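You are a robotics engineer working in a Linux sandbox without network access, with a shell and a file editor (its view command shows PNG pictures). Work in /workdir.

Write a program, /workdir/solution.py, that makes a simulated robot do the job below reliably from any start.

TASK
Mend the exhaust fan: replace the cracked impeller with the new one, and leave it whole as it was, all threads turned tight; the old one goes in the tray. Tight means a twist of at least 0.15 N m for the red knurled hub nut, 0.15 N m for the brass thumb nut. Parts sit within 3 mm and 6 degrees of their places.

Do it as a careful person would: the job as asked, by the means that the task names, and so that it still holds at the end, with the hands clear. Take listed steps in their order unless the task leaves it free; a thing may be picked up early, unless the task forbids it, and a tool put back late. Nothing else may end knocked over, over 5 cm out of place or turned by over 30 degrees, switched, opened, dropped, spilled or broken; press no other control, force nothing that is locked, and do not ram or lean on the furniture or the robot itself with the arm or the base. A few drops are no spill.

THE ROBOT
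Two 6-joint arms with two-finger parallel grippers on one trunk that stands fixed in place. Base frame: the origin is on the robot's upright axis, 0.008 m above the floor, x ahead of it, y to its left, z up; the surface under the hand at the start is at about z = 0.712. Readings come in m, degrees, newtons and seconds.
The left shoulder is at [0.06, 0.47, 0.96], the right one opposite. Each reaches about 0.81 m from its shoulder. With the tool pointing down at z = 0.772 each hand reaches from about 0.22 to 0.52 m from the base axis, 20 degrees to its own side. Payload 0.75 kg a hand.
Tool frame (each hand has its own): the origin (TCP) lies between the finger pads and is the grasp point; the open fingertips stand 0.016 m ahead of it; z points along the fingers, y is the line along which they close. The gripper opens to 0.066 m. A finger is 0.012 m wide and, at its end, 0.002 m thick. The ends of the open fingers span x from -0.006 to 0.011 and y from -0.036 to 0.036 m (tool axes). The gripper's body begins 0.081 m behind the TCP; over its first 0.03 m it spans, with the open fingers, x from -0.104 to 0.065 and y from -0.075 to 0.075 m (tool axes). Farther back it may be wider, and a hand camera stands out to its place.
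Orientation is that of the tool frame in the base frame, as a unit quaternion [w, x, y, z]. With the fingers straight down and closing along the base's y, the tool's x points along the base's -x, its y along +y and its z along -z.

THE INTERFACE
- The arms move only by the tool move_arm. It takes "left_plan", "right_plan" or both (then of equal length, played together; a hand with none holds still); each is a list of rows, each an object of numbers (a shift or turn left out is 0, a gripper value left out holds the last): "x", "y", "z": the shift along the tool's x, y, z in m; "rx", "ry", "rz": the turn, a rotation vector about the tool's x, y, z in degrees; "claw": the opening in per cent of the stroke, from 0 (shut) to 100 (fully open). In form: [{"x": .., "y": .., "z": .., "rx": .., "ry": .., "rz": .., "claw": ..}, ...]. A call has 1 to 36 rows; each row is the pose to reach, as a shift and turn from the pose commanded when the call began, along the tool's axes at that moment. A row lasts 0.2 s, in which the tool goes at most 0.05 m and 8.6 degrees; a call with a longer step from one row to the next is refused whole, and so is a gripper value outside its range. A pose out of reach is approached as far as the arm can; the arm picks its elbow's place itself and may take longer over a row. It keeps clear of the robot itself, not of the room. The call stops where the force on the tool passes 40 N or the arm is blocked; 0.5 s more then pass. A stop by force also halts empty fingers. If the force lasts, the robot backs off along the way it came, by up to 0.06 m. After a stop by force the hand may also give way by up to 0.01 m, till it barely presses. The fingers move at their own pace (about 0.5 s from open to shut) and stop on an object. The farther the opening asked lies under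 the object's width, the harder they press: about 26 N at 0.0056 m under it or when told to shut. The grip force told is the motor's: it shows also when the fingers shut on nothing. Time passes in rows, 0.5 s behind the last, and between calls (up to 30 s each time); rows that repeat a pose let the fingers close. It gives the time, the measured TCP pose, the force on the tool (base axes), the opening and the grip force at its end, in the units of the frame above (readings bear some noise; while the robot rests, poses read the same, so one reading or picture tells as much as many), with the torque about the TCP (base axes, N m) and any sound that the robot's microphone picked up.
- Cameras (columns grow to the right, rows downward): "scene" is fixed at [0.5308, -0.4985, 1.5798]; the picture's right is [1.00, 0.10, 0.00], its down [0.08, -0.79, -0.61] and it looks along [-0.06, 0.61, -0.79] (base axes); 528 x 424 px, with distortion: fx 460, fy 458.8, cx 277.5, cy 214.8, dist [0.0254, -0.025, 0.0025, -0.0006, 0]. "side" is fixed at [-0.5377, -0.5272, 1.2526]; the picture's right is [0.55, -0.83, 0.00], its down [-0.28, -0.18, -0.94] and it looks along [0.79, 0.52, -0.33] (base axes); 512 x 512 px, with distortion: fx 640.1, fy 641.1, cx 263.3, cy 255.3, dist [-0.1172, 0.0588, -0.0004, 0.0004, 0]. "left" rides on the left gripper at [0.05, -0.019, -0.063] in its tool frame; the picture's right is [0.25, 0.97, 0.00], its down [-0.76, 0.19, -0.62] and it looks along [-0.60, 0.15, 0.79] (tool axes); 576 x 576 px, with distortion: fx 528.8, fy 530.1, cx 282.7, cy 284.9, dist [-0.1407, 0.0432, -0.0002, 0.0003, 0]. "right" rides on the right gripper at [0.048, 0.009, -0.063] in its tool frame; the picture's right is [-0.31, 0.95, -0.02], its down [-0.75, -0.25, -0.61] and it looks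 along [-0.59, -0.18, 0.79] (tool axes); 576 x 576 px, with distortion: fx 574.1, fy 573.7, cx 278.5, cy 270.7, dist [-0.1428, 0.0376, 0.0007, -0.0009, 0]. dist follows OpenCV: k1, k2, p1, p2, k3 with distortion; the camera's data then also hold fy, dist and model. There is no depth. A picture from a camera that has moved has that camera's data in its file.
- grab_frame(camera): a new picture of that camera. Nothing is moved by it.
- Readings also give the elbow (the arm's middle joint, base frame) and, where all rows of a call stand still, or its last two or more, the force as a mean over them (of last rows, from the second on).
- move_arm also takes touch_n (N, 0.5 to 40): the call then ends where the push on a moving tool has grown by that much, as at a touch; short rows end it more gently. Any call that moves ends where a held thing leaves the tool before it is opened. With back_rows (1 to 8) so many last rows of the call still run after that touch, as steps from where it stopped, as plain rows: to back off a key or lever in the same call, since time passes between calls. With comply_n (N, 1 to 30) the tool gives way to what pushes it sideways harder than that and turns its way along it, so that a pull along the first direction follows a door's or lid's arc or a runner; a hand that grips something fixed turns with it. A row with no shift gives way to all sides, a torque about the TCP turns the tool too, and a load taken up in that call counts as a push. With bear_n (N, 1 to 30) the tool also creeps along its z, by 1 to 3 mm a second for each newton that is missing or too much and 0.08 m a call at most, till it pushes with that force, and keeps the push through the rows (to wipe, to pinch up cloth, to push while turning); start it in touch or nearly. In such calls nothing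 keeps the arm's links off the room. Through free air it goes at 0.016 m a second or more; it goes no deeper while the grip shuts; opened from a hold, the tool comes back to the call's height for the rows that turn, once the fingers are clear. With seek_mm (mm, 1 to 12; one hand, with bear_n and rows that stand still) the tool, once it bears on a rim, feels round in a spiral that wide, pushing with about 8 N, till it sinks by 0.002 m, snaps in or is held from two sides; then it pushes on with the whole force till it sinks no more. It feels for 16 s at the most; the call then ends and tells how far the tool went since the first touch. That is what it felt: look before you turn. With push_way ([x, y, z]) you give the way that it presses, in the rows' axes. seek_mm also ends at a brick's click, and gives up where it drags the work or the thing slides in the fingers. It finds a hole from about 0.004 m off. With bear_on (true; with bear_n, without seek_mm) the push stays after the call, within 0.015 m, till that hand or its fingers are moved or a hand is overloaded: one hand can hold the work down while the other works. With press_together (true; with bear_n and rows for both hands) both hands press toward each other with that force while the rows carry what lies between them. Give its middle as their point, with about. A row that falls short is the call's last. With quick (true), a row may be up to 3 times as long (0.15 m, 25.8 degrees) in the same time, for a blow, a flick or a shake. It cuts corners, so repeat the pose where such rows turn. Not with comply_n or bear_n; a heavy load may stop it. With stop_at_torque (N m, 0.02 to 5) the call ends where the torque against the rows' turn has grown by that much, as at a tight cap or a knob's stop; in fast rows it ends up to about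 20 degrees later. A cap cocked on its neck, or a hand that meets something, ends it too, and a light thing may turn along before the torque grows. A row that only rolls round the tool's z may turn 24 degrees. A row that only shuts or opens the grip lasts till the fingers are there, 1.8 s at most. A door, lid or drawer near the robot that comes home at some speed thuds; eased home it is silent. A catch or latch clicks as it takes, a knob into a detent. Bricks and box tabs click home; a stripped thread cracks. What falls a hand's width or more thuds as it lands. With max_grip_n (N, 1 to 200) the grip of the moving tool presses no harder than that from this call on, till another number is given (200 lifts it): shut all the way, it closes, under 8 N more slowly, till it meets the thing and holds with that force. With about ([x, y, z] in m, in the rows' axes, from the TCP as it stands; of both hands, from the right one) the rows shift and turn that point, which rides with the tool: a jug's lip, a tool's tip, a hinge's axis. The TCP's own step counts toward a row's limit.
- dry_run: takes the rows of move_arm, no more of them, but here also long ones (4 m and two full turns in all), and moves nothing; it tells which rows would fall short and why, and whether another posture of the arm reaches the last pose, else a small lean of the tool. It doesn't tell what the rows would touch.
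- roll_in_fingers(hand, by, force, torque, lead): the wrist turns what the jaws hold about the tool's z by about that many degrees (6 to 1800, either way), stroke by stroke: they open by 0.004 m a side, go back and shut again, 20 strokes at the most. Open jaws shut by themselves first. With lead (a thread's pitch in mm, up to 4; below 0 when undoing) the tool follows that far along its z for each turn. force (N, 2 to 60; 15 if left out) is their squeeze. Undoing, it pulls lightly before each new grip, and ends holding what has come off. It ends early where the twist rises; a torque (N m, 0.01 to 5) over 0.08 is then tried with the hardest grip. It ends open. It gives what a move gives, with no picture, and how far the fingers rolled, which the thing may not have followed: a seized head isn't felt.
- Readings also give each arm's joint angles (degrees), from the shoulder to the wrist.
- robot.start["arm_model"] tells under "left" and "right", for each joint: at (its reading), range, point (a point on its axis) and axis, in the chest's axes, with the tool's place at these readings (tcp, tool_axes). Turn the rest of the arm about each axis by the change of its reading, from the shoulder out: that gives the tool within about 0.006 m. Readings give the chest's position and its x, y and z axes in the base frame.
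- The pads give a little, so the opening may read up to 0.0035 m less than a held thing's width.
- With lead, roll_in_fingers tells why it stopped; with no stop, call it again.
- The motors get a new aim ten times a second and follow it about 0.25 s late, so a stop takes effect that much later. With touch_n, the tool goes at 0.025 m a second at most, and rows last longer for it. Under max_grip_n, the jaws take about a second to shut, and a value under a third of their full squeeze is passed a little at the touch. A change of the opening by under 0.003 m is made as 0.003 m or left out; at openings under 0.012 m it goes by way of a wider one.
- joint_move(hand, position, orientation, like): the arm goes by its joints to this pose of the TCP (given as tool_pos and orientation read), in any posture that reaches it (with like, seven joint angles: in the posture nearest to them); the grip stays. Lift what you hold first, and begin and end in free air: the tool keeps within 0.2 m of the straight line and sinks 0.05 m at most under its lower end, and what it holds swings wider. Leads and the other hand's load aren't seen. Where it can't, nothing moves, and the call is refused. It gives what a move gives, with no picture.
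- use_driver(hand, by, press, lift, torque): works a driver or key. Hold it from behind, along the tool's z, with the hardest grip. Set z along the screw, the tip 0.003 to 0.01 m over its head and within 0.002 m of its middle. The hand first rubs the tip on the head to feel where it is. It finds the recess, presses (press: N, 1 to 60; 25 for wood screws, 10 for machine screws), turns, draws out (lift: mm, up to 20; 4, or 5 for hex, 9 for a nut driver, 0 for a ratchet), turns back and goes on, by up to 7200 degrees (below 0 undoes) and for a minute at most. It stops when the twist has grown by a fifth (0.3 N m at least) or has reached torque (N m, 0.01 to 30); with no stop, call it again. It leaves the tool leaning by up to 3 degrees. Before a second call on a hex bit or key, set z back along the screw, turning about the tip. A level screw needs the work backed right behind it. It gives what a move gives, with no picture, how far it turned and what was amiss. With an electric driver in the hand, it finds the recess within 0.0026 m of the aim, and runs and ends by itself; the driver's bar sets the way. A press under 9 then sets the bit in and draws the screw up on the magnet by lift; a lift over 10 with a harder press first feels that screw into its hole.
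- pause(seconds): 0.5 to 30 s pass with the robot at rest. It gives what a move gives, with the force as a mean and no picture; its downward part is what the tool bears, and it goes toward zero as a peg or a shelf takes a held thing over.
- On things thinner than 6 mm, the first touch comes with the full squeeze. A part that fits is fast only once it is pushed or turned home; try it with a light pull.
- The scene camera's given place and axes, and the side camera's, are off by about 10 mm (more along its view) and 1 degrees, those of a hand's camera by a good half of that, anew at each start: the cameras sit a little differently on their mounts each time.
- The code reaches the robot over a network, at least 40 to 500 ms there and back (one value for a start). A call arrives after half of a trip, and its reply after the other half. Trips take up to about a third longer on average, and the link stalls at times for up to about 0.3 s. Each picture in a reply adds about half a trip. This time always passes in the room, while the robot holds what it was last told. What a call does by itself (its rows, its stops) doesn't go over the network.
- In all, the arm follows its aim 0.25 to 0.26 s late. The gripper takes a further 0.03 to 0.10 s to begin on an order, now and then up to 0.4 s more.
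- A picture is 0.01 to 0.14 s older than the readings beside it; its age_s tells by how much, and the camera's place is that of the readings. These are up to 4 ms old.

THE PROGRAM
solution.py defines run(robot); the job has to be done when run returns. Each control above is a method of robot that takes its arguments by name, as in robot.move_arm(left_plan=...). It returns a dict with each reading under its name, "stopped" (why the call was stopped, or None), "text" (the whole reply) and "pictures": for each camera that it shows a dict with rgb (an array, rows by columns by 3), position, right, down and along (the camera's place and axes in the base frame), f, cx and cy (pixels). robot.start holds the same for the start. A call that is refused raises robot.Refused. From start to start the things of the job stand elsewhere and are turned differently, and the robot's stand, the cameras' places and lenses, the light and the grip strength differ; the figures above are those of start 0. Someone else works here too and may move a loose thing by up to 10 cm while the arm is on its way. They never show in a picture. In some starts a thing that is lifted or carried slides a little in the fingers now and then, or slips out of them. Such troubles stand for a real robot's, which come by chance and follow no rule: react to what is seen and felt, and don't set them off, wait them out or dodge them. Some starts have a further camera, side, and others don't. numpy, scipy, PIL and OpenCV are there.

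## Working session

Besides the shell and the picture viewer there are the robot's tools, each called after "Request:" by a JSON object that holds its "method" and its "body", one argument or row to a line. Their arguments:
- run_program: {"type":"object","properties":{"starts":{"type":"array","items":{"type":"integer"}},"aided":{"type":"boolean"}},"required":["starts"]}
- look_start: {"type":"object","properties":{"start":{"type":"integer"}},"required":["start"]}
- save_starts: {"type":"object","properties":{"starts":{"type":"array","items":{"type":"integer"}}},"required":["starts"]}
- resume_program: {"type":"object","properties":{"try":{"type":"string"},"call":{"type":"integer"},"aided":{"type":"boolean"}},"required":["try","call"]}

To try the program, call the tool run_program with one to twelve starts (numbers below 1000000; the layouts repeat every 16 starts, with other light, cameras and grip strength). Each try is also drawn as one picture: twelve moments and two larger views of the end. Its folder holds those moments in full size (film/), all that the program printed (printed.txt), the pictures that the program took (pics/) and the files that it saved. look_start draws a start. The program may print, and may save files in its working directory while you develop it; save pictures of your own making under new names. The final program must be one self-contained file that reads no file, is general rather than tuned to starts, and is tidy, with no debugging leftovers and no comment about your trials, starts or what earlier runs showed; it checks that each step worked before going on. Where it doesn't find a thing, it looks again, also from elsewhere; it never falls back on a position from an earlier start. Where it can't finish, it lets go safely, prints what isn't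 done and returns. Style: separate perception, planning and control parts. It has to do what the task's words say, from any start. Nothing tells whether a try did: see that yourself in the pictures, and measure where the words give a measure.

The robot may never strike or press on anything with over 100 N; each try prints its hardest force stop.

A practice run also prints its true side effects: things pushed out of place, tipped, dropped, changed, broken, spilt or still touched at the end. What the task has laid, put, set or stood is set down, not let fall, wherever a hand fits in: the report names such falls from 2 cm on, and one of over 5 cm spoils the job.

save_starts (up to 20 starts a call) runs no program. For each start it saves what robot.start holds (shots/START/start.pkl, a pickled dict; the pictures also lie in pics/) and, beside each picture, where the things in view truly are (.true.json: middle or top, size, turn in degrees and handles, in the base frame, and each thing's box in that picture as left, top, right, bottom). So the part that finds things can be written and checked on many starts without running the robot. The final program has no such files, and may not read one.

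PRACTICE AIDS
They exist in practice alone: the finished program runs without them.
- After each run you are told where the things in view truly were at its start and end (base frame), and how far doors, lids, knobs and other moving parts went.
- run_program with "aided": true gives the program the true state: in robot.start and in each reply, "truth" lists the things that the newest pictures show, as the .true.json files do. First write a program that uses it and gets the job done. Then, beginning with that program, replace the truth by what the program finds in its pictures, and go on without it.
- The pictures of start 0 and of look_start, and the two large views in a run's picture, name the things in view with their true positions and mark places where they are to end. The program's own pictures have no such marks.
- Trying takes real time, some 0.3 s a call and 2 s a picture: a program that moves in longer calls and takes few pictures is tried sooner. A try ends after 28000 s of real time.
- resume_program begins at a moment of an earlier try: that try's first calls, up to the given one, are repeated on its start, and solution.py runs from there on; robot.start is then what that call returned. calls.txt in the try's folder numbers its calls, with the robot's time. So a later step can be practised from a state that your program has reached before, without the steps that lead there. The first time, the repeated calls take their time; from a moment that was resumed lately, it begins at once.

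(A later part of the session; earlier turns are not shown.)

```bash
cd /workdir; mkdir -p dev v; cat > dev/summ.py <<'E'
import pickle, json, glob, numpy as np, cv2, sys
for s in range(20):
    st=pickle.load(open(f'shots/{s}/start.pkl','rb'))
    if s==0:
        print(st.keys()); print({k:v for k,v in st.items() if k not in('pictures',)})
        print({k:v for k,v in st['pictures']['left'].items() if k!='rgb'})
    t=json.load(open(f'shots/{s}/pics/000_scene.true.json'))['things']
    print('==',s, list(st['pictures']), st['left_tool_pos'], st['right_tool_pos'], st['chest position'], st['pictures']['scene']['position'])
    for x in t:
        print('   ',x['name'],x.get('centre',x.get('top')),x.get('size'),x.get('yaw'),x.get('tilt'),x.get('foot_top_z'))
E
python3 dev/summ.py
```

```text
dict_keys(['stopped', 'text', 'clock', 'left_tool_pos', 'left_orientation', 'left_force', 'left_wrist_torque', 'left_gripper_width', 'left_grasp_force', 'left_joint angles', 'left_elbow', 'right_tool_pos', 'right_orientation', 'right_force', 'right_wrist_torque', 'right_gripper_width', 'right_grasp_force', 'right_joint angles', 'right_elbow', 'chest position', 'chest axes', 'pictures', 'arm_model'])
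{'stopped': None, 'text': 'clock: 0.0\nleft_tool_pos: [0.4328, 0.3125, 1.0052]\nleft_orientation: [-0.005, 0.001, 1.0, 0.004]\nleft_force: [-1.1, -0.3, -0.8]\nleft_wrist_torque: [-0.04, 0.01, -0.01]\nleft_gripper_width: 0.0661\nleft_grasp_force: 0.1\nleft_joint angles: [23.0, 9.9, 0.0, 87.9, -0.1, 83.1, 22.9]\nleft_elbow: [0.1612, 0.427, 1.245]\nright_tool_pos: [0.2889, -0.0289, 1.0389]\nright_orientation: [-0.003, -0.001, 1.0, -0.006]\nright_force: [0.0, -0.9, 0.2]\nright_wrist_torque: [0.01, -0.03, 0.01]\nright_gripper_width: 0.0661\nright_grasp_force: 0.1\nright_joint angles: [62.6, 30.6, 0.0, 49.6, 0.0, 100.6, 62.5]\nright_elbow: [0.154, -0.2894, 1.188]\nchest position: [-0.0001, -0.0, 0.9601]\nchest axes: [[1.0, -0.0003, 0.0], [0.0003, 1.0, 0.0], [0.0, 0.0, 1.0]]', 'clock': 0.0, 'left_tool_pos': [0.4328, 0.3125, 1.0052], 'left_orientation': [-0.005, 0.001, 1.0, 0.004], 'left_force': [-1.1, -0.3, -0.8], 'left_wrist_torque': [-0.04, 0.01, -0.01], 'left_gripper_width': 0.0661, 'left_grasp_force': 0.1, 'left_joint angles': [23.0, 9.9, 0.0, 87.9, -0.1, 83.1, 22.9], 'left_elbow': [0.1612, 0.427, 1.245], 'right_tool_pos': [0.2889, -0.0289, 1.0389], 'right_orientation': [-0.003, -0.001, 1.0, -0.006], 'right_force': [0.0, -0.9, 0.2], 'right_wrist_torque': [0.01, -0.03, 0.01], 'right_gripper_width': 0.0661, 'right_grasp_force': 0.1, 'right_joint angles': [62.6, 30.6, 0.0, 49.6, 0.0, 100.6, 62.5], 'right_elbow': [0.154, -0.2894, 1.188], 'chest position': [-0.0001, -0.0, 0.9601], 'chest axes': [[1.0, -0.0003, 0.0], [0.0003, 1.0, 0.0], [0.0, 0.0, 1.0]], 'arm_model': {'left': {'at': [22.98, 9.85, 0.01, 87.85, -0.14, 83.07, 22.87], 'range': [[-175.0, 175.0], [-104.0, 70.0], [0.0, 0.0], [2.0, 178.0], [-175.0, 175.0], [-105.0, 126.0], [-175.0, 175.0]], 'point': [[0.06, 0.47, -0.048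], [0.06, 0.47, 0.0], [0.06, 0.47, 0.0], [0.1613, 0.4271, 0.2854], [0.3438, 0.3497, 0.2586], [0.435, 0.311, 0.2452], [0.4338, 0.3118, 0.1404]], 'axis': [[0.0, 0.0, -1.0], [0.3904, 0.9207, 0.0], [0.0, 0.0, 0.0], [0.3904, 0.9207, 0.0], [-0.9124, 0.3868, 0.1341], [0.3906, 0.9205, 0.0024], [0.0115, -0.0074, 0.9999]], 'slides': [False, False, False, False, False, False, False], 'tcp': [0.4328, 0.3125, 0.0454], 'tool_axes': [[-0.9999, 0.0013, 0.0107], [0.0014, 1.0, 0.0074], [-0.0107, 0.0074, -0.9999]]}, 'right': {'at': [62.6, 30.64, 0.0, 49.6, 0.0, 100.58, 62.46], 'range': [[-175.0, 175.0], [-104.0, 70.0], [0.0, 0.0], [2.0, 178.0], [-175.0, 175.0], [-105.0, 126.0], [-175.0, 175.0]], 'point': [[0.06, -0.47, -0.0481], [0.06, -0.47, 0.0], [0.06, -0.47, 0.0], [0.1539, -0.2888, 0.2278], [0.2446, -0.1138, 0.2617], [0.29, -0.0263, 0.2786], [0.2893, -0.0276, 0.1739]], 'axis': [[0.0, 0.0, 1.0], [-0.8878, 0.4602, 0.0], [0.0, 0.0, 0.0], [-0.8878, 0.4602, 0.0], [0.4535, 0.875, 0.1695], [-0.8878, 0.4602, 0.0], [-0.0066, -0.0127, -0.9999]], 'slides': [False, False, False, False, False, False, False], 'tcp': [0.2887, -0.0288, 0.0789], 'tool_axes': [[-1.0, -0.0017, 0.0059], [-0.0017, 0.9999, -0.0127], [-0.0058, -0.0127, -0.9999]]}}}
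{'position': array([0.3845, 0.2941, 1.0672]), 'right': array([-0.2426,  0.9701,  0.0137]), 'down': array([0.7705, 0.1841, 0.6103]), 'along': array([ 0.5894,  0.1586, -0.7921]), 'f': 528.8, 'cx': 282.7, 'cy': 284.9, 'fy': 530.1, 'dist': array([-0.1407,  0.0432, -0.0002,  0.0003,  0.    ]), 'model': 'radial', 'age_s': 0.03}
== 0 ['scene', 'right', 'left', 'side'] [0.4328, 0.3125, 1.0052] [0.2889, -0.0289, 1.0389] [-0.0001, -0.0, 0.9601] [ 0.5308 -0.4985  1.5798]
    new impeller [0.441, 0.078, 0.727] [0.108, 0.11, 0.03] 40.0 0 [0.712, 0.742]
    brass collar [0.526, 0.205, 0.778] [0.021, 0.021, 0.01] -118.0 0 [0.773, 0.783]
    wire guard [0.526, 0.205, 0.798] [0.215, 0.131, 0.05] -73.0 0 [0.773, 0.823]
    red knurled hub nut [0.526, 0.205, 0.793] [0.026, 0.026, 0.02] -118.0 0 [0.783, 0.803]
    brass thumb nut [0.497, 0.299, 0.785] [0.026, 0.026, 0.017] -118.0 0 [0.776, 0.793]
    brass thumb nut [0.556, 0.11, 0.785] [0.026, 0.026, 0.017] -118.0 0 [0.776, 0.793]
    cracked impeller [0.525, 0.202, 0.759] [0.108, 0.11, 0.03] -118.0 0 [0.744, 0.773]
    fan scrap [0.387, -0.118, 0.716] [0.154, 0.154] -81.0 None None
    green exhaust fan [0.526, 0.205, 0.753] [0.167, 0.167, 0.081] -118.0 0 [0.712, 0.793]
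    tray [0.387, -0.118, 0.722] [0.16, 0.16, 0.019] -81.0 0 [0.712, 0.731]
    batten holder [0.579, -0.122, 0.733] [0.064, 0.064, 0.041] -103.0 0 [0.713, 0.754]
    see-through carrier bag [0.59, -0.179, 0.77] None None None None
== 1 ['scene', 'right', 'left', 'side'] [0.3659, 0.4467, 0.9723] [0.2897, -0.0043, 0.9944] [-0.0001, -0.0001, 0.9601] [ 0.3139 -0.604   1.3419]
    new impeller [0.438, 0.075, 0.736] [0.108, 0.11, 0.029] 19.0 0 [0.721, 0.751]
    brass collar [0.44, 0.273, 0.787] [0.021, 0.021, 0.01] -83.0 0 [0.782, 0.792]
    wire guard [0.44, 0.273, 0.807] [0.215, 0.131, 0.05] -38.0 0 [0.782, 0.832]
    red knurled hub nut [0.44, 0.273, 0.802] [0.026, 0.026, 0.02] -83.0 0 [0.792, 0.812]
    brass thumb nut [0.362, 0.334, 0.794] [0.026, 0.026, 0.017] -83.0 0 [0.785, 0.802]
    brass thumb nut [0.517, 0.212, 0.794] [0.026, 0.026, 0.017] -83.0 0 [0.785, 0.802]
    cracked impeller [0.44, 0.27, 0.768] [0.108, 0.11, 0.029] -83.0 0 [0.753, 0.782]
    fan scrap [0.447, -0.086, 0.726] [0.145, 0.145] -102.0 None None
    green exhaust fan [0.44, 0.273, 0.762] [0.167, 0.167, 0.081] -83.0 0 [0.721, 0.802]
    tray [0.447, -0.086, 0.732] [0.151, 0.151, 0.021] -102.0 0 [0.721, 0.742]
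    exhaust fan leaflet [0.744, 0.418, 0.854] [0.42, 0.193, 0.265] -81.0 0 [0.721, 0.987]
    batten holder [0.61, -0.028, 0.744] [0.062, 0.062, 0.044] -84.0 0 [0.722, 0.766]
    see-through carrier bag [0.638, -0.079, 0.78] None None None None
    batten holder [0.615, -0.097, 0.744] [0.062, 0.062, 0.044] -84.0 0 [0.722, 0.766]
    wide yellow tape roll [0.646, 0.044, 0.752] [0.075, 0.072, 0.061] -84.0 0 [0.722, 0.783]
== 2 ['scene', 'right', 'left', 'side'] [0.3756, 0.2992, 1.0274] [0.3449, -0.0781, 0.97] [0.0001, -0.0, 0.9603] [ 0.4402 -1.024   1.484 ]
    new impeller [0.456, 0.018, 0.74] [0.103, 0.105, 0.028] 78.0 0 [0.726, 0.754]
    wire guard [0.518, 0.178, 0.808] [0.206, 0.126, 0.048] -61.0 0 [0.784, 0.832]
    red knurled hub nut [0.518, 0.178, 0.803] [0.025, 0.025, 0.019] -106.0 0 [0.794, 0.813]
    brass thumb nut [0.471, 0.261, 0.795] [0.025, 0.025, 0.016] -106.0 0 [0.787, 0.803]
    brass thumb nut [0.564, 0.096, 0.795] [0.025, 0.025, 0.016] -106.0 0 [0.787, 0.803]
    cracked impeller [0.517, 0.175, 0.77] [0.103, 0.105, 0.028] -106.0 0 [0.756, 0.784]
    fan scrap [0.426, -0.207, 0.73] [0.149, 0.149] -99.0 None None
    tray [0.426, -0.207, 0.736] [0.155, 0.155, 0.02] -99.0 0 [0.726, 0.746]
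    green exhaust fan [0.518, 0.178, 0.765] [0.16, 0.16, 0.077] -106.0 0 [0.726, 0.803]
    batten holder [0.613, -0.173, 0.746] [0.068, 0.068, 0.039] -95.0 0 [0.726, 0.765]
    see-through carrier bag [0.632, -0.229, 0.785] None None None None
    wide yellow tape roll [0.664, -0.11, 0.757] [0.074, 0.07, 0.063] -95.0 0 [0.726, 0.789]
    batten holder [0.605, -0.242, 0.746] [0.068, 0.068, 0.039] -95.0 0 [0.726, 0.765]
    screw box [0.607, -0.313, 0.744] [0.072, 0.046, 0.037] -90.0 0 [0.726, 0.763]
    ceiling rose [0.695, -0.225, 0.78] [0.064, 0.064, 0.031] -95.0 0 [0.765, 0.796]
    ceiling rose [0.718, -0.158, 0.742] [0.064, 0.064, 0.031] -96.0 0 [0.726, 0.758]
== 3 ['scene', 'right', 'left', 'side'] [0.3398, 0.3468, 0.9891] [0.3504, -0.0472, 0.9893] [-0.0001, 0.0001, 0.9598] [-0.1624 -0.6086  1.7677]
    new impeller [0.344, 0.008, 0.732] [0.106, 0.108, 0.029] -30.0 0 [0.717, 0.746]
    brass collar [0.454, 0.201, 0.782] [0.02, 0.02, 0.01] -100.0 0 [0.777, 0.787]
    wire guard [0.454, 0.201, 0.801] [0.211, 0.128, 0.049] -55.0 0 [0.776, 0.825]
    red knurled hub nut [0.454, 0.201, 0.796] [0.025, 0.025, 0.019] -100.0 0 [0.787, 0.806]
    brass thumb nut [0.398, 0.28, 0.788] [0.025, 0.025, 0.016] -100.0 0 [0.78, 0.796]
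    brass thumb nut [0.51, 0.122, 0.788] [0.025, 0.025, 0.016] -100.0 0 [0.78, 0.796]
    cracked impeller [0.454, 0.198, 0.763] [0.106, 0.108, 0.029] -100.0 0 [0.748, 0.777]
    fan scrap [0.34, -0.151, 0.721] [0.155, 0.155] -89.0 None None
    tray [0.34, -0.151, 0.727] [0.162, 0.162, 0.019] -89.0 0 [0.717, 0.737]
    green exhaust fan [0.454, 0.201, 0.757] [0.164, 0.164, 0.079] -100.0 0 [0.717, 0.796]
    batten holder [0.533, -0.163, 0.738] [0.068, 0.068, 0.041] -101.0 0 [0.718, 0.758]
    see-through carrier bag [0.545, -0.22, 0.775] None None None None
    wide yellow tape roll [0.589, -0.104, 0.746] [0.074, 0.071, 0.057] -101.0 0 [0.718, 0.774]
    batten holder [0.518, -0.23, 0.738] [0.068, 0.068, 0.041] -101.0 0 [0.718, 0.758]
    ceiling rose [0.609, -0.223, 0.772] [0.061, 0.061, 0.032] -101.0 0 [0.756, 0.788]
    screw box [0.513, -0.302, 0.734] [0.073, 0.047, 0.033] -95.0 0 [0.718, 0.751]
== 4 ['scene', 'right', 'left', 'side'] [0.3834, 0.4105, 1.0132] [0.3539, -0.0021, 0.9771] [0.0001, -0.0, 0.9599] [ 1.106  -0.3136  1.306 ]
    new impeller [0.418, 0.062, 0.727] [0.107, 0.109, 0.029] -139.0 0 [0.713, 0.742]
    brass collar [0.486, 0.243, 0.778] [0.021, 0.021, 0.01] -108.0 0 [0.773, 0.783]
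    wire guard [0.486, 0.243, 0.797] [0.214, 0.13, 0.05] -63.0 0 [0.773, 0.822]
    red knurled hub nut [0.486, 0.243, 0.793] [0.025, 0.025, 0.02] -108.0 0 [0.783, 0.803]
    brass thumb nut [0.441, 0.33, 0.785] [0.025, 0.025, 0.017] -108.0 0 [0.776, 0.793]
    brass thumb nut [0.53, 0.155, 0.785] [0.025, 0.025, 0.017] -108.0 0 [0.776, 0.793]
    cracked impeller [0.485, 0.24, 0.759] [0.107, 0.109, 0.029] -108.0 0 [0.744, 0.773]
    fan scrap [0.405, -0.164, 0.717] [0.134, 0.134] -96.0 None None
    tray [0.405, -0.164, 0.723] [0.14, 0.14, 0.021] -96.0 0 [0.713, 0.734]
    green exhaust fan [0.486, 0.243, 0.753] [0.166, 0.166, 0.08] -108.0 0 [0.713, 0.793]
    batten holder [0.583, -0.117, 0.735] [0.066, 0.066, 0.045] -98.0 0 [0.713, 0.758]
    see-through carrier bag [0.599, -0.173, 0.771] None None None None
    wide yellow tape roll [0.637, -0.056, 0.743] [0.07, 0.067, 0.059] -98.0 0 [0.713, 0.772]
    batten holder [0.571, -0.185, 0.735] [0.066, 0.066, 0.045] -98.0 0 [0.713, 0.758]
    ceiling rose [0.662, -0.173, 0.766] [0.066, 0.066, 0.031] -98.0 0 [0.751, 0.782]
    screw box [0.569, -0.256, 0.73] [0.065, 0.042, 0.034] -93.0 0 [0.713, 0.747]
== 5 ['scene', 'right', 'left', 'side'] [0.4498, 0.3488, 1.0414] [0.2873, -0.0381, 1.0503] [-0.0002, -0.0, 0.96] [ 1.333  -0.3558  1.5882]
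    new impeller [0.439, -0.144, 0.726] [0.105, 0.107, 0.029] -39.0 0 [0.711, 0.74]
    wire guard [0.482, 0.26, 0.794] [0.21, 0.128, 0.049] -49.0 0 [0.77, 0.819]
    red knurled hub nut [0.482, 0.26, 0.79] [0.025, 0.025, 0.019] -94.0 0 [0.78, 0.8]
    brass thumb nut [0.419, 0.333, 0.782] [0.025, 0.025, 0.016] -94.0 0 [0.774, 0.79]
    brass thumb nut [0.544, 0.186, 0.782] [0.025, 0.025, 0.016] -94.0 0 [0.774, 0.79]
    cracked impeller [0.481, 0.256, 0.756] [0.105, 0.107, 0.029] -94.0 0 [0.742, 0.771]
    fan scrap [0.442, 0.047, 0.715] [0.149, 0.149] -74.0 None None
    green exhaust fan [0.482, 0.26, 0.751] [0.163, 0.163, 0.079] -94.0 0 [0.711, 0.79]
    tray [0.442, 0.047, 0.721] [0.155, 0.155, 0.019] -74.0 0 [0.711, 0.73]
    exhaust fan leaflet [0.764, 0.415, 0.844] [0.42, 0.193, 0.265] -85.0 0 [0.711, 0.977]
== 6 ['scene', 'right', 'left', 'side'] [0.3295, 0.3525, 0.997] [0.2907, 0.0017, 1.0458] [-0.0001, 0.0002, 0.9601] [0.0475 0.1952 1.7805]
    new impeller [0.318, -0.097, 0.74] [0.107, 0.109, 0.029] -44.0 0 [0.725, 0.754]
    wire guard [0.36, 0.306, 0.809] [0.213, 0.13, 0.05] -42.0 0 [0.785, 0.834]
    red knurled hub nut [0.36, 0.306, 0.805] [0.025, 0.025, 0.02] -87.0 0 [0.795, 0.815]
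    brass thumb nut [0.287, 0.372, 0.797] [0.025, 0.025, 0.017] -87.0 0 [0.788, 0.805]
    brass thumb nut [0.432, 0.24, 0.797] [0.025, 0.025, 0.017] -87.0 0 [0.788, 0.805]
    cracked impeller [0.36, 0.303, 0.771] [0.107, 0.109, 0.029] -87.0 0 [0.756, 0.785]
    fan scrap [0.327, 0.106, 0.729] [0.148, 0.148] -78.0 None None
    green exhaust fan [0.36, 0.306, 0.765] [0.166, 0.166, 0.08] -87.0 0 [0.725, 0.805]
    tray [0.327, 0.106, 0.734] [0.155, 0.155, 0.019] -78.0 0 [0.725, 0.744]
    see-through carrier bag [0.539, -0.063, 0.783] None None None None
    batten holder [0.513, -0.011, 0.747] [0.065, 0.065, 0.043] -88.0 0 [0.725, 0.768]
    exhaust fan leaflet [0.651, 0.478, 0.858] [0.42, 0.193, 0.265] -82.0 0 [0.725, 0.99]
    batten holder [0.514, -0.08, 0.747] [0.065, 0.065, 0.043] -88.0 0 [0.725, 0.768]
    wide yellow tape roll [0.554, 0.059, 0.758] [0.073, 0.069, 0.065] -88.0 0 [0.725, 0.79]
    screw box [0.525, -0.151, 0.743] [0.065, 0.042, 0.037] -83.0 0 [0.725, 0.762]
    ceiling rose [0.601, -0.052, 0.779] [0.064, 0.064, 0.031] -88.0 0 [0.763, 0.794]
== 7 ['scene', 'right', 'left', 'side'] [0.345, 0.2365, 1.0171] [0.2876, -0.0355, 1.0507] [-0.0001, 0.0001, 0.96] [ 0.9801 -0.1938  1.4277]
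    new impeller [0.298, -0.027, 0.724] [0.103, 0.105, 0.028] 65.0 0 [0.71, 0.738]
    wire guard [0.36, 0.172, 0.792] [0.206, 0.125, 0.048] -38.0 0 [0.768, 0.815]
    red knurled hub nut [0.36, 0.172, 0.787] [0.024, 0.024, 0.019] -83.0 0 [0.778, 0.797]
    brass thumb nut [0.285, 0.23, 0.779] [0.024, 0.024, 0.016] -83.0 0 [0.771, 0.787]
    brass thumb nut [0.434, 0.114, 0.779] [0.024, 0.024, 0.016] -83.0 0 [0.771, 0.787]
    cracked impeller [0.36, 0.169, 0.754] [0.103, 0.105, 0.028] -83.0 0 [0.74, 0.769]
    fan scrap [0.234, -0.183, 0.715] [0.137, 0.137] -117.0 None None
    green exhaust fan [0.36, 0.172, 0.749] [0.16, 0.16, 0.077] -83.0 0 [0.71, 0.787]
    tray [0.234, -0.183, 0.721] [0.143, 0.143, 0.022] -117.0 0 [0.71, 0.732]
    see-through carrier bag [0.459, -0.215, 0.769] None None None None
    wide yellow tape roll [0.494, -0.097, 0.739] [0.072, 0.068, 0.056] -97.0 0 [0.711, 0.767]
    batten holder [0.442, -0.159, 0.731] [0.067, 0.067, 0.041] -97.0 0 [0.711, 0.751]
    batten holder [0.432, -0.227, 0.731] [0.067, 0.067, 0.041] -97.0 0 [0.711, 0.751]
    ceiling rose [0.522, -0.213, 0.765] [0.06, 0.06, 0.032] -97.0 0 [0.749, 0.781]
    ceiling rose [0.548, -0.146, 0.727] [0.06, 0.06, 0.032] -97.0 0 [0.711, 0.743]
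    junction box [0.529, -0.217, 0.73] [0.076, 0.076, 0.039] -117.0 0 [0.711, 0.749]
== 8 ['scene', 'right', 'left', 'side'] [0.352, 0.2252, 1.0299] [0.3511, -0.0413, 0.9725] [-0.0, 0.0001, 0.96] [ 0.0413 -0.6865  1.1777]
    new impeller [0.361, -0.174, 0.738] [0.101, 0.103, 0.028] 69.0 0 [0.725, 0.752]
    brass collar [0.419, 0.17, 0.787] [0.019, 0.019, 0.009] -72.0 0 [0.782, 0.791]
    wire guard [0.419, 0.17, 0.805] [0.203, 0.123, 0.047] -27.0 0 [0.781, 0.828]
< truncated lines 133-144 >
...-90.0 0 [0.764, 0.794]
    screw box [0.566, -0.282, 0.741] [0.068, 0.044, 0.033] -85.0 0 [0.725, 0.757]
== 9 ['scene', 'right', 'left', 'side'] [0.346, 0.235, 1.046] [0.3375, -0.1085, 1.0191] [-0.0001, -0.0001, 0.96] [-0.3083 -0.3127  1.4808]
    new impeller [0.308, -0.063, 0.736] [0.104, 0.106, 0.028] -103.0 0 [0.722, 0.751]
    brass collar [0.386, 0.152, 0.786] [0.02, 0.02, 0.009] -102.0 0 [0.781, 0.79]
    wire guard [0.386, 0.152, 0.804] [0.208, 0.127, 0.048] -57.0 0 [0.78, 0.828]
    red knurled hub nut [0.386, 0.152, 0.8] [0.025, 0.025, 0.019] -102.0 0 [0.79, 0.809]
    brass thumb nut [0.334, 0.232, 0.792] [0.025, 0.025, 0.016] -102.0 0 [0.784, 0.8]
    brass thumb nut [0.438, 0.072, 0.792] [0.025, 0.025, 0.016] -102.0 0 [0.784, 0.8]
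    cracked impeller [0.386, 0.149, 0.767] [0.104, 0.106, 0.028] -102.0 0 [0.752, 0.781]
    fan scrap [0.253, -0.239, 0.726] [0.144, 0.144] -118.0 None None
    see-through carrier bag [0.451, -0.263, 0.778] None None None None
    wide yellow tape roll [0.497, -0.152, 0.754] [0.082, 0.078, 0.063] -103.0 0 [0.722, 0.785]
    batten holder [0.44, -0.206, 0.743] [0.068, 0.068, 0.041] -103.0 0 [0.722, 0.763]
    green exhaust fan [0.386, 0.152, 0.761] [0.161, 0.161, 0.078] -102.0 0 [0.722, 0.8]
    tray [0.253, -0.239, 0.731] [0.15, 0.15, 0.019] -118.0 0 [0.722, 0.741]
    batten holder [0.423, -0.273, 0.743] [0.068, 0.068, 0.041] -103.0 0 [0.722, 0.763]
    ceiling rose [0.514, -0.269, 0.778] [0.064, 0.064, 0.03] -103.0 0 [0.763, 0.793]
    ceiling rose [0.546, -0.205, 0.738] [0.064, 0.064, 0.03] -103.0 0 [0.722, 0.753]
== 10 ['scene', 'right', 'left', 'side'] [0.3809, 0.2699, 1.025] [0.2845, -0.0518, 0.9496] [-0.0, -0.0001, 0.9599] [ 0.3339 -0.8363  1.1426]
    new impeller [0.277, -0.03, 0.745] [0.108, 0.11, 0.029] -116.0 0 [0.73, 0.759]
    brass collar [0.389, 0.168, 0.796] [0.021, 0.021, 0.01] -98.0 0 [0.791, 0.801]
    wire guard [0.389, 0.168, 0.815] [0.215, 0.131, 0.05] -53.0 0 [0.79, 0.84]
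    red knurled hub nut [0.389, 0.168, 0.81] [0.026, 0.026, 0.02] -98.0 0 [0.801, 0.82]
    brass thumb nut [0.329, 0.246, 0.802] [0.026, 0.026, 0.017] -98.0 0 [0.794, 0.81]
    brass thumb nut [0.449, 0.089, 0.802] [0.026, 0.026, 0.017] -98.0 0 [0.794, 0.81]
    cracked impeller [0.389, 0.165, 0.776] [0.108, 0.11, 0.029] -98.0 0 [0.761, 0.791]
    fan scrap [0.264, -0.193, 0.734] [0.149, 0.149] -97.0 None None
    tray [0.264, -0.193, 0.739] [0.156, 0.156, 0.019] -97.0 0 [0.73, 0.748]
    green exhaust fan [0.389, 0.168, 0.77] [0.167, 0.167, 0.081] -98.0 0 [0.73, 0.81]
    batten holder [0.456, -0.17, 0.75] [0.064, 0.064, 0.04] -101.0 0 [0.73, 0.77]
    wide yellow tape roll [0.512, -0.113, 0.76] [0.078, 0.074, 0.06] -102.0 0 [0.73, 0.79]
    see-through carrier bag [0.469, -0.227, 0.788] None None None None
    batten holder [0.44, -0.238, 0.75] [0.064, 0.064, 0.04] -101.0 0 [0.73, 0.77]
    ceiling rose [0.532, -0.23, 0.786] [0.063, 0.063, 0.032] -101.0 0 [0.77, 0.801]
    screw box [0.434, -0.309, 0.747] [0.068, 0.044, 0.035] -96.0 0 [0.73, 0.765]
== 11 ['scene', 'right', 'left', 'side'] [0.3782, 0.4367, 0.993] [0.2904, -0.0051, 1.0633] [-0.0, -0.0001, 0.9598] [0.1417 0.3008 1.7721]
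    new impeller [0.341, 0.049, 0.728] [0.106, 0.108, 0.029] 114.0 0 [0.713, 0.742]
    brass collar [0.397, 0.227, 0.778] [0.02, 0.02, 0.01] -92.0 0 [0.773, 0.782]
    wire guard [0.397, 0.227, 0.797] [0.211, 0.129, 0.049] -47.0 0 [0.772, 0.821]
    red knurled hub nut [0.397, 0.227, 0.792] [0.025, 0.025, 0.019] -92.0 0 [0.782, 0.802]
    brass thumb nut [0.331, 0.298, 0.784] [0.025, 0.025, 0.016] -92.0 0 [0.776, 0.792]
    brass thumb nut [0.463, 0.156, 0.784] [0.025, 0.025, 0.016] -92.0 0 [0.776, 0.792]
    cracked impeller [0.397, 0.224, 0.758] [0.106, 0.108, 0.029] -92.0 0 [0.744, 0.773]
    fan scrap [0.354, -0.128, 0.717] [0.138, 0.138] -108.0 None None
    green exhaust fan [0.397, 0.227, 0.753] [0.164, 0.164, 0.079] -92.0 0 [0.713, 0.792]
    tray [0.354, -0.128, 0.723] [0.144, 0.144, 0.019] -108.0 0 [0.713, 0.732]
    exhaust fan leaflet [0.737, 0.332, 0.846] [0.42, 0.193, 0.265] -106.0 0 [0.713, 0.978]
    batten holder [0.545, -0.106, 0.735] [0.066, 0.066, 0.044] -90.0 0 [0.713, 0.757]
    see-through carrier bag [0.569, -0.159, 0.771] None None None None
    wide yellow tape roll [0.589, -0.039, 0.744] [0.081, 0.077, 0.061] -90.0 0 [0.713, 0.775]
== 12 ['scene', 'right', 'left', 'side'] [0.3717, 0.3456, 0.9547] [0.2885, 0.0206, 0.9504] [0.0002, 0.0001, 0.9598] [0.0021 0.3369 2.0802]
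    new impeller [0.35, 0.071, 0.727] [0.105, 0.107, 0.029] 52.0 0 [0.712, 0.741]
    brass collar [0.389, 0.25, 0.776] [0.02, 0.02, 0.01] -82.0 0 [0.771, 0.781]
    wire guard [0.389, 0.25, 0.795] [0.209, 0.128, 0.049] -37.0 0 [0.771, 0.819]
    red knurled hub nut [0.389, 0.25, 0.79] [0.025, 0.025, 0.019] -82.0 0 [0.781, 0.8]
    brass thumb nut [0.312, 0.308, 0.782] [0.025, 0.025, 0.016] -82.0 0 [0.774, 0.791]
    brass thumb nut [0.466, 0.192, 0.782] [0.025, 0.025, 0.016] -82.0 0 [0.774, 0.791]
    cracked impeller [0.389, 0.247, 0.757] [0.105, 0.107, 0.029] -82.0 0 [0.743, 0.771]
    fan scrap [0.377, -0.1, 0.716] [0.135, 0.135] -104.0 None None
    green exhaust fan [0.389, 0.25, 0.751] [0.163, 0.163, 0.078] -82.0 0 [0.712, 0.791]
    tray [0.377, -0.1, 0.722] [0.141, 0.141, 0.02] -104.0 0 [0.712, 0.732]
    batten holder [0.549, -0.048, 0.733] [0.061, 0.061, 0.041] -88.0 0 [0.712, 0.753]
    see-through carrier bag [0.575, -0.1, 0.771] None None None None
    exhaust fan leaflet [0.712, 0.334, 0.845] [0.42, 0.193, 0.265] -103.0 0 [0.712, 0.978]
    wide yellow tape roll [0.59, 0.021, 0.743] [0.079, 0.076, 0.06] -88.0 0 [0.712, 0.773]
    batten holder [0.55, -0.117, 0.733] [0.061, 0.061, 0.041] -88.0 0 [0.712, 0.753]
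    screw box [0.561, -0.188, 0.731] [0.068, 0.044, 0.038] -83.0 0 [0.712, 0.75]
== 13 ['scene', 'right', 'left', 'side'] [0.3136, 0.4177, 1.0615] [0.2899, -0.0095, 1.0055] [-0.0001, 0.0002, 0.9602] [1.0629 0.5122 1.4115]
    new impeller [0.414, 0.111, 0.731] [0.103, 0.105, 0.028] -83.0 0 [0.717, 0.745]
    brass collar [0.457, 0.3, 0.78] [0.02, 0.02, 0.009] -73.0 0 [0.775, 0.785]
    wire guard [0.457, 0.3, 0.798] [0.207, 0.126, 0.048] -28.0 0 [0.774, 0.822]
    red knurled hub nut [0.457, 0.3, 0.794] [0.025, 0.025, 0.019] -73.0 0 [0.785, 0.803]
    brass thumb nut [0.373, 0.344, 0.786] [0.025, 0.025, 0.016] -73.0 0 [0.778, 0.794]
    brass thumb nut [0.54, 0.255, 0.786] [0.025, 0.025, 0.016] -73.0 0 [0.778, 0.794]
    cracked impeller [0.458, 0.297, 0.761] [0.103, 0.105, 0.028] -73.0 0 [0.747, 0.775]
    fan scrap [0.441, -0.054, 0.721] [0.154, 0.154] -85.0 None None
    tray [0.441, -0.054, 0.727] [0.16, 0.16, 0.021] -85.0 0 [0.717, 0.737]
    green exhaust fan [0.457, 0.3, 0.755] [0.161, 0.161, 0.077] -73.0 0 [0.717, 0.794]
    batten holder [0.616, -0.011, 0.737] [0.064, 0.064, 0.041] -84.0 0 [0.717, 0.758]
    see-through carrier bag [0.644, -0.062, 0.775] None None None None
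    batten holder [0.621, -0.08, 0.737] [0.064, 0.064, 0.041] -84.0 0 [0.717, 0.758]
== 14 ['scene', 'right', 'left', 'side'] [0.3653, 0.2726, 0.9635] [0.342, -0.0916, 0.9867] [-0.0001, 0.0001, 0.96] [-0.4517 -0.348   1.6719]
    new impeller [0.457, -0.009, 0.734] [0.103, 0.105, 0.028] -110.0 0 [0.72, 0.748]
    brass collar [0.5, 0.154, 0.783] [0.02, 0.02, 0.009] -119.0 0 [0.778, 0.787]
    wire guard [0.5, 0.154, 0.801] [0.206, 0.126, 0.048] -74.0 0 [0.777, 0.825]
    red knurled hub nut [0.5, 0.154, 0.797] [0.024, 0.024, 0.019] -119.0 0 [0.787, 0.806]
    brass thumb nut [0.474, 0.244, 0.789] [0.024, 0.024, 0.016] -119.0 0 [0.781, 0.797]
    brass thumb nut [0.527, 0.063, 0.789] [0.024, 0.024, 0.016] -119.0 0 [0.781, 0.797]
    cracked impeller [0.499, 0.151, 0.764] [0.103, 0.105, 0.028] -119.0 0 [0.75, 0.778]
    fan scrap [0.336, -0.172, 0.723] [0.146, 0.146] -104.0 None None
    tray [0.336, -0.172, 0.729] [0.152, 0.152, 0.019] -104.0 0 [0.72, 0.739]
    green exhaust fan [0.5, 0.154, 0.758] [0.16, 0.16, 0.077] -119.0 0 [0.72, 0.797]
    batten holder [0.552, -0.201, 0.742] [0.063, 0.063, 0.043] -102.0 0 [0.72, 0.763]
    see-through carrier bag [0.564, -0.258, 0.778] None None None None
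    wide yellow tape roll [0.609, -0.145, 0.749] [0.081, 0.077, 0.058] -103.0 0 [0.72, 0.778]
    batten holder [0.535, -0.268, 0.742] [0.063, 0.063, 0.043] -102.0 0 [0.72, 0.763]
    ceiling rose [0.627, -0.263, 0.772] [0.065, 0.065, 0.031] -102.0 0 [0.757, 0.788]
    screw box [0.528, -0.339, 0.737] [0.065, 0.042, 0.034] -97.0 0 [0.72, 0.753]
== 15 ['scene', 'right', 'left', 'side'] [0.3078, 0.1769, 1.0746] [0.3498, -0.0525, 1.0127] [-0.0001, 0.0001, 0.9601] [ 0.1257 -0.9862  1.5762]
    new impeller [0.278, -0.241, 0.738] [0.106, 0.108, 0.029] -153.0 0 [0.724, 0.753]
    brass collar [0.438, 0.153, 0.789] [0.02, 0.02, 0.01] -91.0 0 [0.784, 0.793]
    wire guard [0.438, 0.153, 0.808] [0.211, 0.129, 0.049] -46.0 0 [0.783, 0.832]
    red knurled hub nut [0.438, 0.153, 0.803] [0.025, 0.025, 0.019] -91.0 0 [0.793, 0.813]
    brass thumb nut [0.37, 0.223, 0.795] [0.025, 0.025, 0.016] -91.0 0 [0.787, 0.803]
    brass thumb nut [0.506, 0.084, 0.795] [0.025, 0.025, 0.016] -91.0 0 [0.787, 0.803]
    cracked impeller [0.438, 0.15, 0.769] [0.106, 0.108, 0.029] -91.0 0 [0.755, 0.784]
    fan scrap [0.382, -0.05, 0.728] [0.135, 0.135] -81.0 None None
    tray [0.382, -0.05, 0.733] [0.14, 0.14, 0.019] -81.0 0 [0.724, 0.743]
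    green exhaust fan [0.438, 0.153, 0.764] [0.164, 0.164, 0.079] -91.0 0 [0.724, 0.803]
    wide yellow tape roll [0.569, -0.158, 0.754] [0.077, 0.073, 0.06] -102.0 0 [0.724, 0.785]
    batten holder [0.513, -0.216, 0.745] [0.068, 0.068, 0.042] -102.0 0 [0.724, 0.766]
    see-through carrier bag [0.525, -0.272, 0.781] None None None None
    batten holder [0.497, -0.283, 0.745] [0.068, 0.068, 0.042] -102.0 0 [0.724, 0.766]
    ceiling rose [0.589, -0.276, 0.776] [0.063, 0.063, 0.029] -102.0 0 [0.762, 0.791]
    ceiling rose [0.619, -0.211, 0.739] [0.063, 0.063, 0.029] -101.0 0 [0.724, 0.754]
== 16 ['scene', 'right', 'left', 'side'] [0.4639, 0.3601, 1.0081] [0.2854, -0.0475, 0.9319] [-0.0001, 0.0001, 0.9599] [-0.5237 -0.274   2.1475]
    new impeller [0.441, 0.078, 0.727] [0.108, 0.11, 0.03] 40.0 0 [0.712, 0.742]
    brass collar [0.526, 0.205, 0.778] [0.021, 0.021, 0.01] -118.0 0 [0.773, 0.783]
    wire guard [0.526, 0.205, 0.798] [0.215, 0.131, 0.05] -73.0 0 [0.773, 0.823]
    red knurled hub nut [0.526, 0.205, 0.793] [0.026, 0.026, 0.02] -118.0 0 [0.783, 0.803]
    brass thumb nut [0.497, 0.299, 0.785] [0.026, 0.026, 0.017] -118.0 0 [0.776, 0.793]
    brass thumb nut [0.556, 0.11, 0.785] [0.026, 0.026, 0.017] -118.0 0 [0.776, 0.793]
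    cracked impeller [0.525, 0.202, 0.759] [0.108, 0.11, 0.03] -118.0 0 [0.744, 0.773]
    fan scrap [0.387, -0.118, 0.716] [0.154, 0.154] -81.0 None None
    tray [0.387, -0.118, 0.722] [0.16, 0.16, 0.019] -81.0 0 [0.712, 0.731]
    green exhaust fan [0.526, 0.205, 0.753] [0.167, 0.167, 0.081] -118.0 0 [0.712, 0.793]
    batten holder [0.579, -0.122, 0.733] [0.064, 0.064, 0.041] -103.0 0 [0.713, 0.754]
    batten holder [0.562, -0.188, 0.733] [0.064, 0.064, 0.041] -103.0 0 [0.713, 0.754]
    see-through carrier bag [0.59, -0.179, 0.77] None None None None
    screw box [0.555, -0.259, 0.731] [0.073, 0.047, 0.038] -97.0 0 [0.713, 0.75]
    wide yellow tape roll [0.636, -0.066, 0.742] [0.079, 0.075, 0.058] -103.0 0 [0.713, 0.771]
    ceiling rose [0.654, -0.183, 0.766] [0.057, 0.057, 0.032] -102.0 0 [0.75, 0.782]
== 17 ['scene', 'right', 'left', 'side'] [0.4209, 0.4127, 0.9803] [0.2903, 0.0003, 1.0462] [-0.0001, 0.0001, 0.9601] [ 0.2151 -0.5632  1.3797]
    new impeller [0.438, 0.075, 0.736] [0.108, 0.11, 0.029] 19.0 0 [0.721, 0.751]
    brass collar [0.44, 0.273, 0.787] [0.021, 0.021, 0.01] -83.0 0 [0.782, 0.792]
    wire guard [0.44, 0.273, 0.807] [0.215, 0.131, 0.05] -38.0 0 [0.782, 0.832]
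    red knurled hub nut [0.44, 0.273, 0.802] [0.026, 0.026, 0.02] -83.0 0 [0.792, 0.812]
    brass thumb nut [0.362, 0.334, 0.794] [0.026, 0.026, 0.017] -83.0 0 [0.785, 0.802]
    brass thumb nut [0.517, 0.212, 0.794] [0.026, 0.026, 0.017] -83.0 0 [0.785, 0.802]
    cracked impeller [0.44, 0.27, 0.768] [0.108, 0.11, 0.029] -83.0 0 [0.753, 0.782]
    fan scrap [0.447, -0.086, 0.726] [0.145, 0.145] -102.0 None None
    green exhaust fan [0.44, 0.273, 0.762] [0.167, 0.167, 0.081] -83.0 0 [0.721, 0.802]
    exhaust fan leaflet [0.744, 0.418, 0.854] [0.42, 0.193, 0.265] -81.0 0 [0.721, 0.987]
    tray [0.447, -0.086, 0.732] [0.151, 0.151, 0.021] -102.0 0 [0.721, 0.742]
    batten holder [0.61, -0.028, 0.744] [0.062, 0.062, 0.044] -84.0 0 [0.722, 0.766]
== 18 ['scene', 'right', 'left', 'side'] [0.4139, 0.2564, 0.9823] [0.2865, -0.0453, 1.0509] [0.0002, 0.0001, 0.9599] [ 0.2502 -0.4514  1.5879]
    new impeller [0.456, 0.018, 0.74] [0.103, 0.105, 0.028] 78.0 0 [0.726, 0.754]
    brass collar [0.518, 0.178, 0.789] [0.02, 0.02, 0.009] -106.0 0 [0.784, 0.794]
    wire guard [0.518, 0.178, 0.808] [0.206, 0.126, 0.048] -61.0 0 [0.784, 0.832]
    red knurled hub nut [0.518, 0.178, 0.803] [0.025, 0.025, 0.019] -106.0 0 [0.794, 0.813]
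    brass thumb nut [0.471, 0.261, 0.795] [0.025, 0.025, 0.016] -106.0 0 [0.787, 0.803]
    brass thumb nut [0.564, 0.096, 0.795] [0.025, 0.025, 0.016] -106.0 0 [0.787, 0.803]
    cracked impeller [0.517, 0.175, 0.77] [0.103, 0.105, 0.028] -106.0 0 [0.756, 0.784]
    fan scrap [0.426, -0.207, 0.73] [0.149, 0.149] -99.0 None None
    green exhaust fan [0.518, 0.178, 0.765] [0.16, 0.16, 0.077] -106.0 0 [0.726, 0.803]
    tray [0.426, -0.207, 0.736] [0.155, 0.155, 0.02] -99.0 0 [0.726, 0.746]
    exhaust fan leaflet [0.819, 0.222, 0.859] [0.42, 0.193, 0.265] -90.0 0 [0.726, 0.991]
== 19 ['scene', 'right', 'left', 'side'] [0.4161, 0.3989, 1.0146] [0.2874, -0.0382, 1.0558] [0.0, 0.0001, 0.9601] [ 1.0143 -0.4012  1.3154]
    new impeller [0.344, 0.008, 0.732] [0.106, 0.108, 0.029] -30.0 0 [0.717, 0.746]
    brass collar [0.454, 0.201, 0.782] [0.02, 0.02, 0.01] -100.0 0 [0.777, 0.787]
    wire guard [0.454, 0.201, 0.801] [0.211, 0.128, 0.049] -55.0 0 [0.776, 0.825]
    red knurled hub nut [0.454, 0.201, 0.796] [0.025, 0.025, 0.019] -100.0 0 [0.787, 0.806]
    brass thumb nut [0.398, 0.28, 0.788] [0.025, 0.025, 0.016] -100.0 0 [0.78, 0.796]
    brass thumb nut [0.51, 0.122, 0.788] [0.025, 0.025, 0.016] -100.0 0 [0.78, 0.796]
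    cracked impeller [0.454, 0.198, 0.763] [0.106, 0.108, 0.029] -100.0 0 [0.748, 0.777]
    fan scrap [0.34, -0.151, 0.721] [0.155, 0.155] -89.0 None None
    green exhaust fan [0.454, 0.201, 0.757] [0.164, 0.164, 0.079] -100.0 0 [0.717, 0.796]
    tray [0.34, -0.151, 0.727] [0.162, 0.162, 0.019] -89.0 0 [0.717, 0.737]
    see-through carrier bag [0.545, -0.22, 0.775] None None None None
    batten holder [0.533, -0.163, 0.738] [0.068, 0.068, 0.041] -101.0 0 [0.718, 0.758]
    wide yellow tape roll [0.589, -0.104, 0.746] [0.074, 0.071, 0.057] -101.0 0 [0.718, 0.774]
    batten holder [0.518, -0.23, 0.738] [0.068, 0.068, 0.041] -101.0 0 [0.718, 0.758]
```

```bash
cd /workdir; cat > dev/mont.py <<'E'
import sys, cv2, numpy as np
out=sys.argv[1]; cols=int(sys.argv[2]); size=int(sys.argv[3]); files=sys.argv[4:]
ims=[]
for f in files:
    im=cv2.imread(f); h,w=im.shape[:2]; s=size/max(h,w)
    im=cv2.resize(im,(int(w*s),int(h*s)),interpolation=cv2.INTER_AREA if s<1 else cv2.INTER_CUBIC)
    ims.append((f,im))
H=max(i.shape[0] for _,i in ims)
rows=(len(ims)+cols-1)//cols
M=np.zeros((rows*H,cols*size,3),np.uint8)
for k,(f,im) in enumerate(ims):
    r,c=divmod(k,cols); M[r*H:r*H+im.shape[0],c*size:c*size+im.shape[1]]=im
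    cv2.putText(M,'/'.join(f.split('/')[-3:]).replace('pics/','')[-34:-4],(c*size+3,r*H+14),0,0.45,(0,255,255),1)
cv2.imwrite(out,M)
E
python3 dev/mont.py v/scene.png 4 500 $(for i in $(seq 0 15); do echo shots/$i/pics/000_scene.png; done)
python3 dev/mont.py v/left.png 4 480 $(for i in $(seq 0 15); do echo shots/$i/pics/000_left.png; done)
python3 dev/mont.py v/right.png 4 480 $(for i in $(seq 0 15); do echo shots/$i/pics/000_right.png; done)
```

```text
(no output)
```

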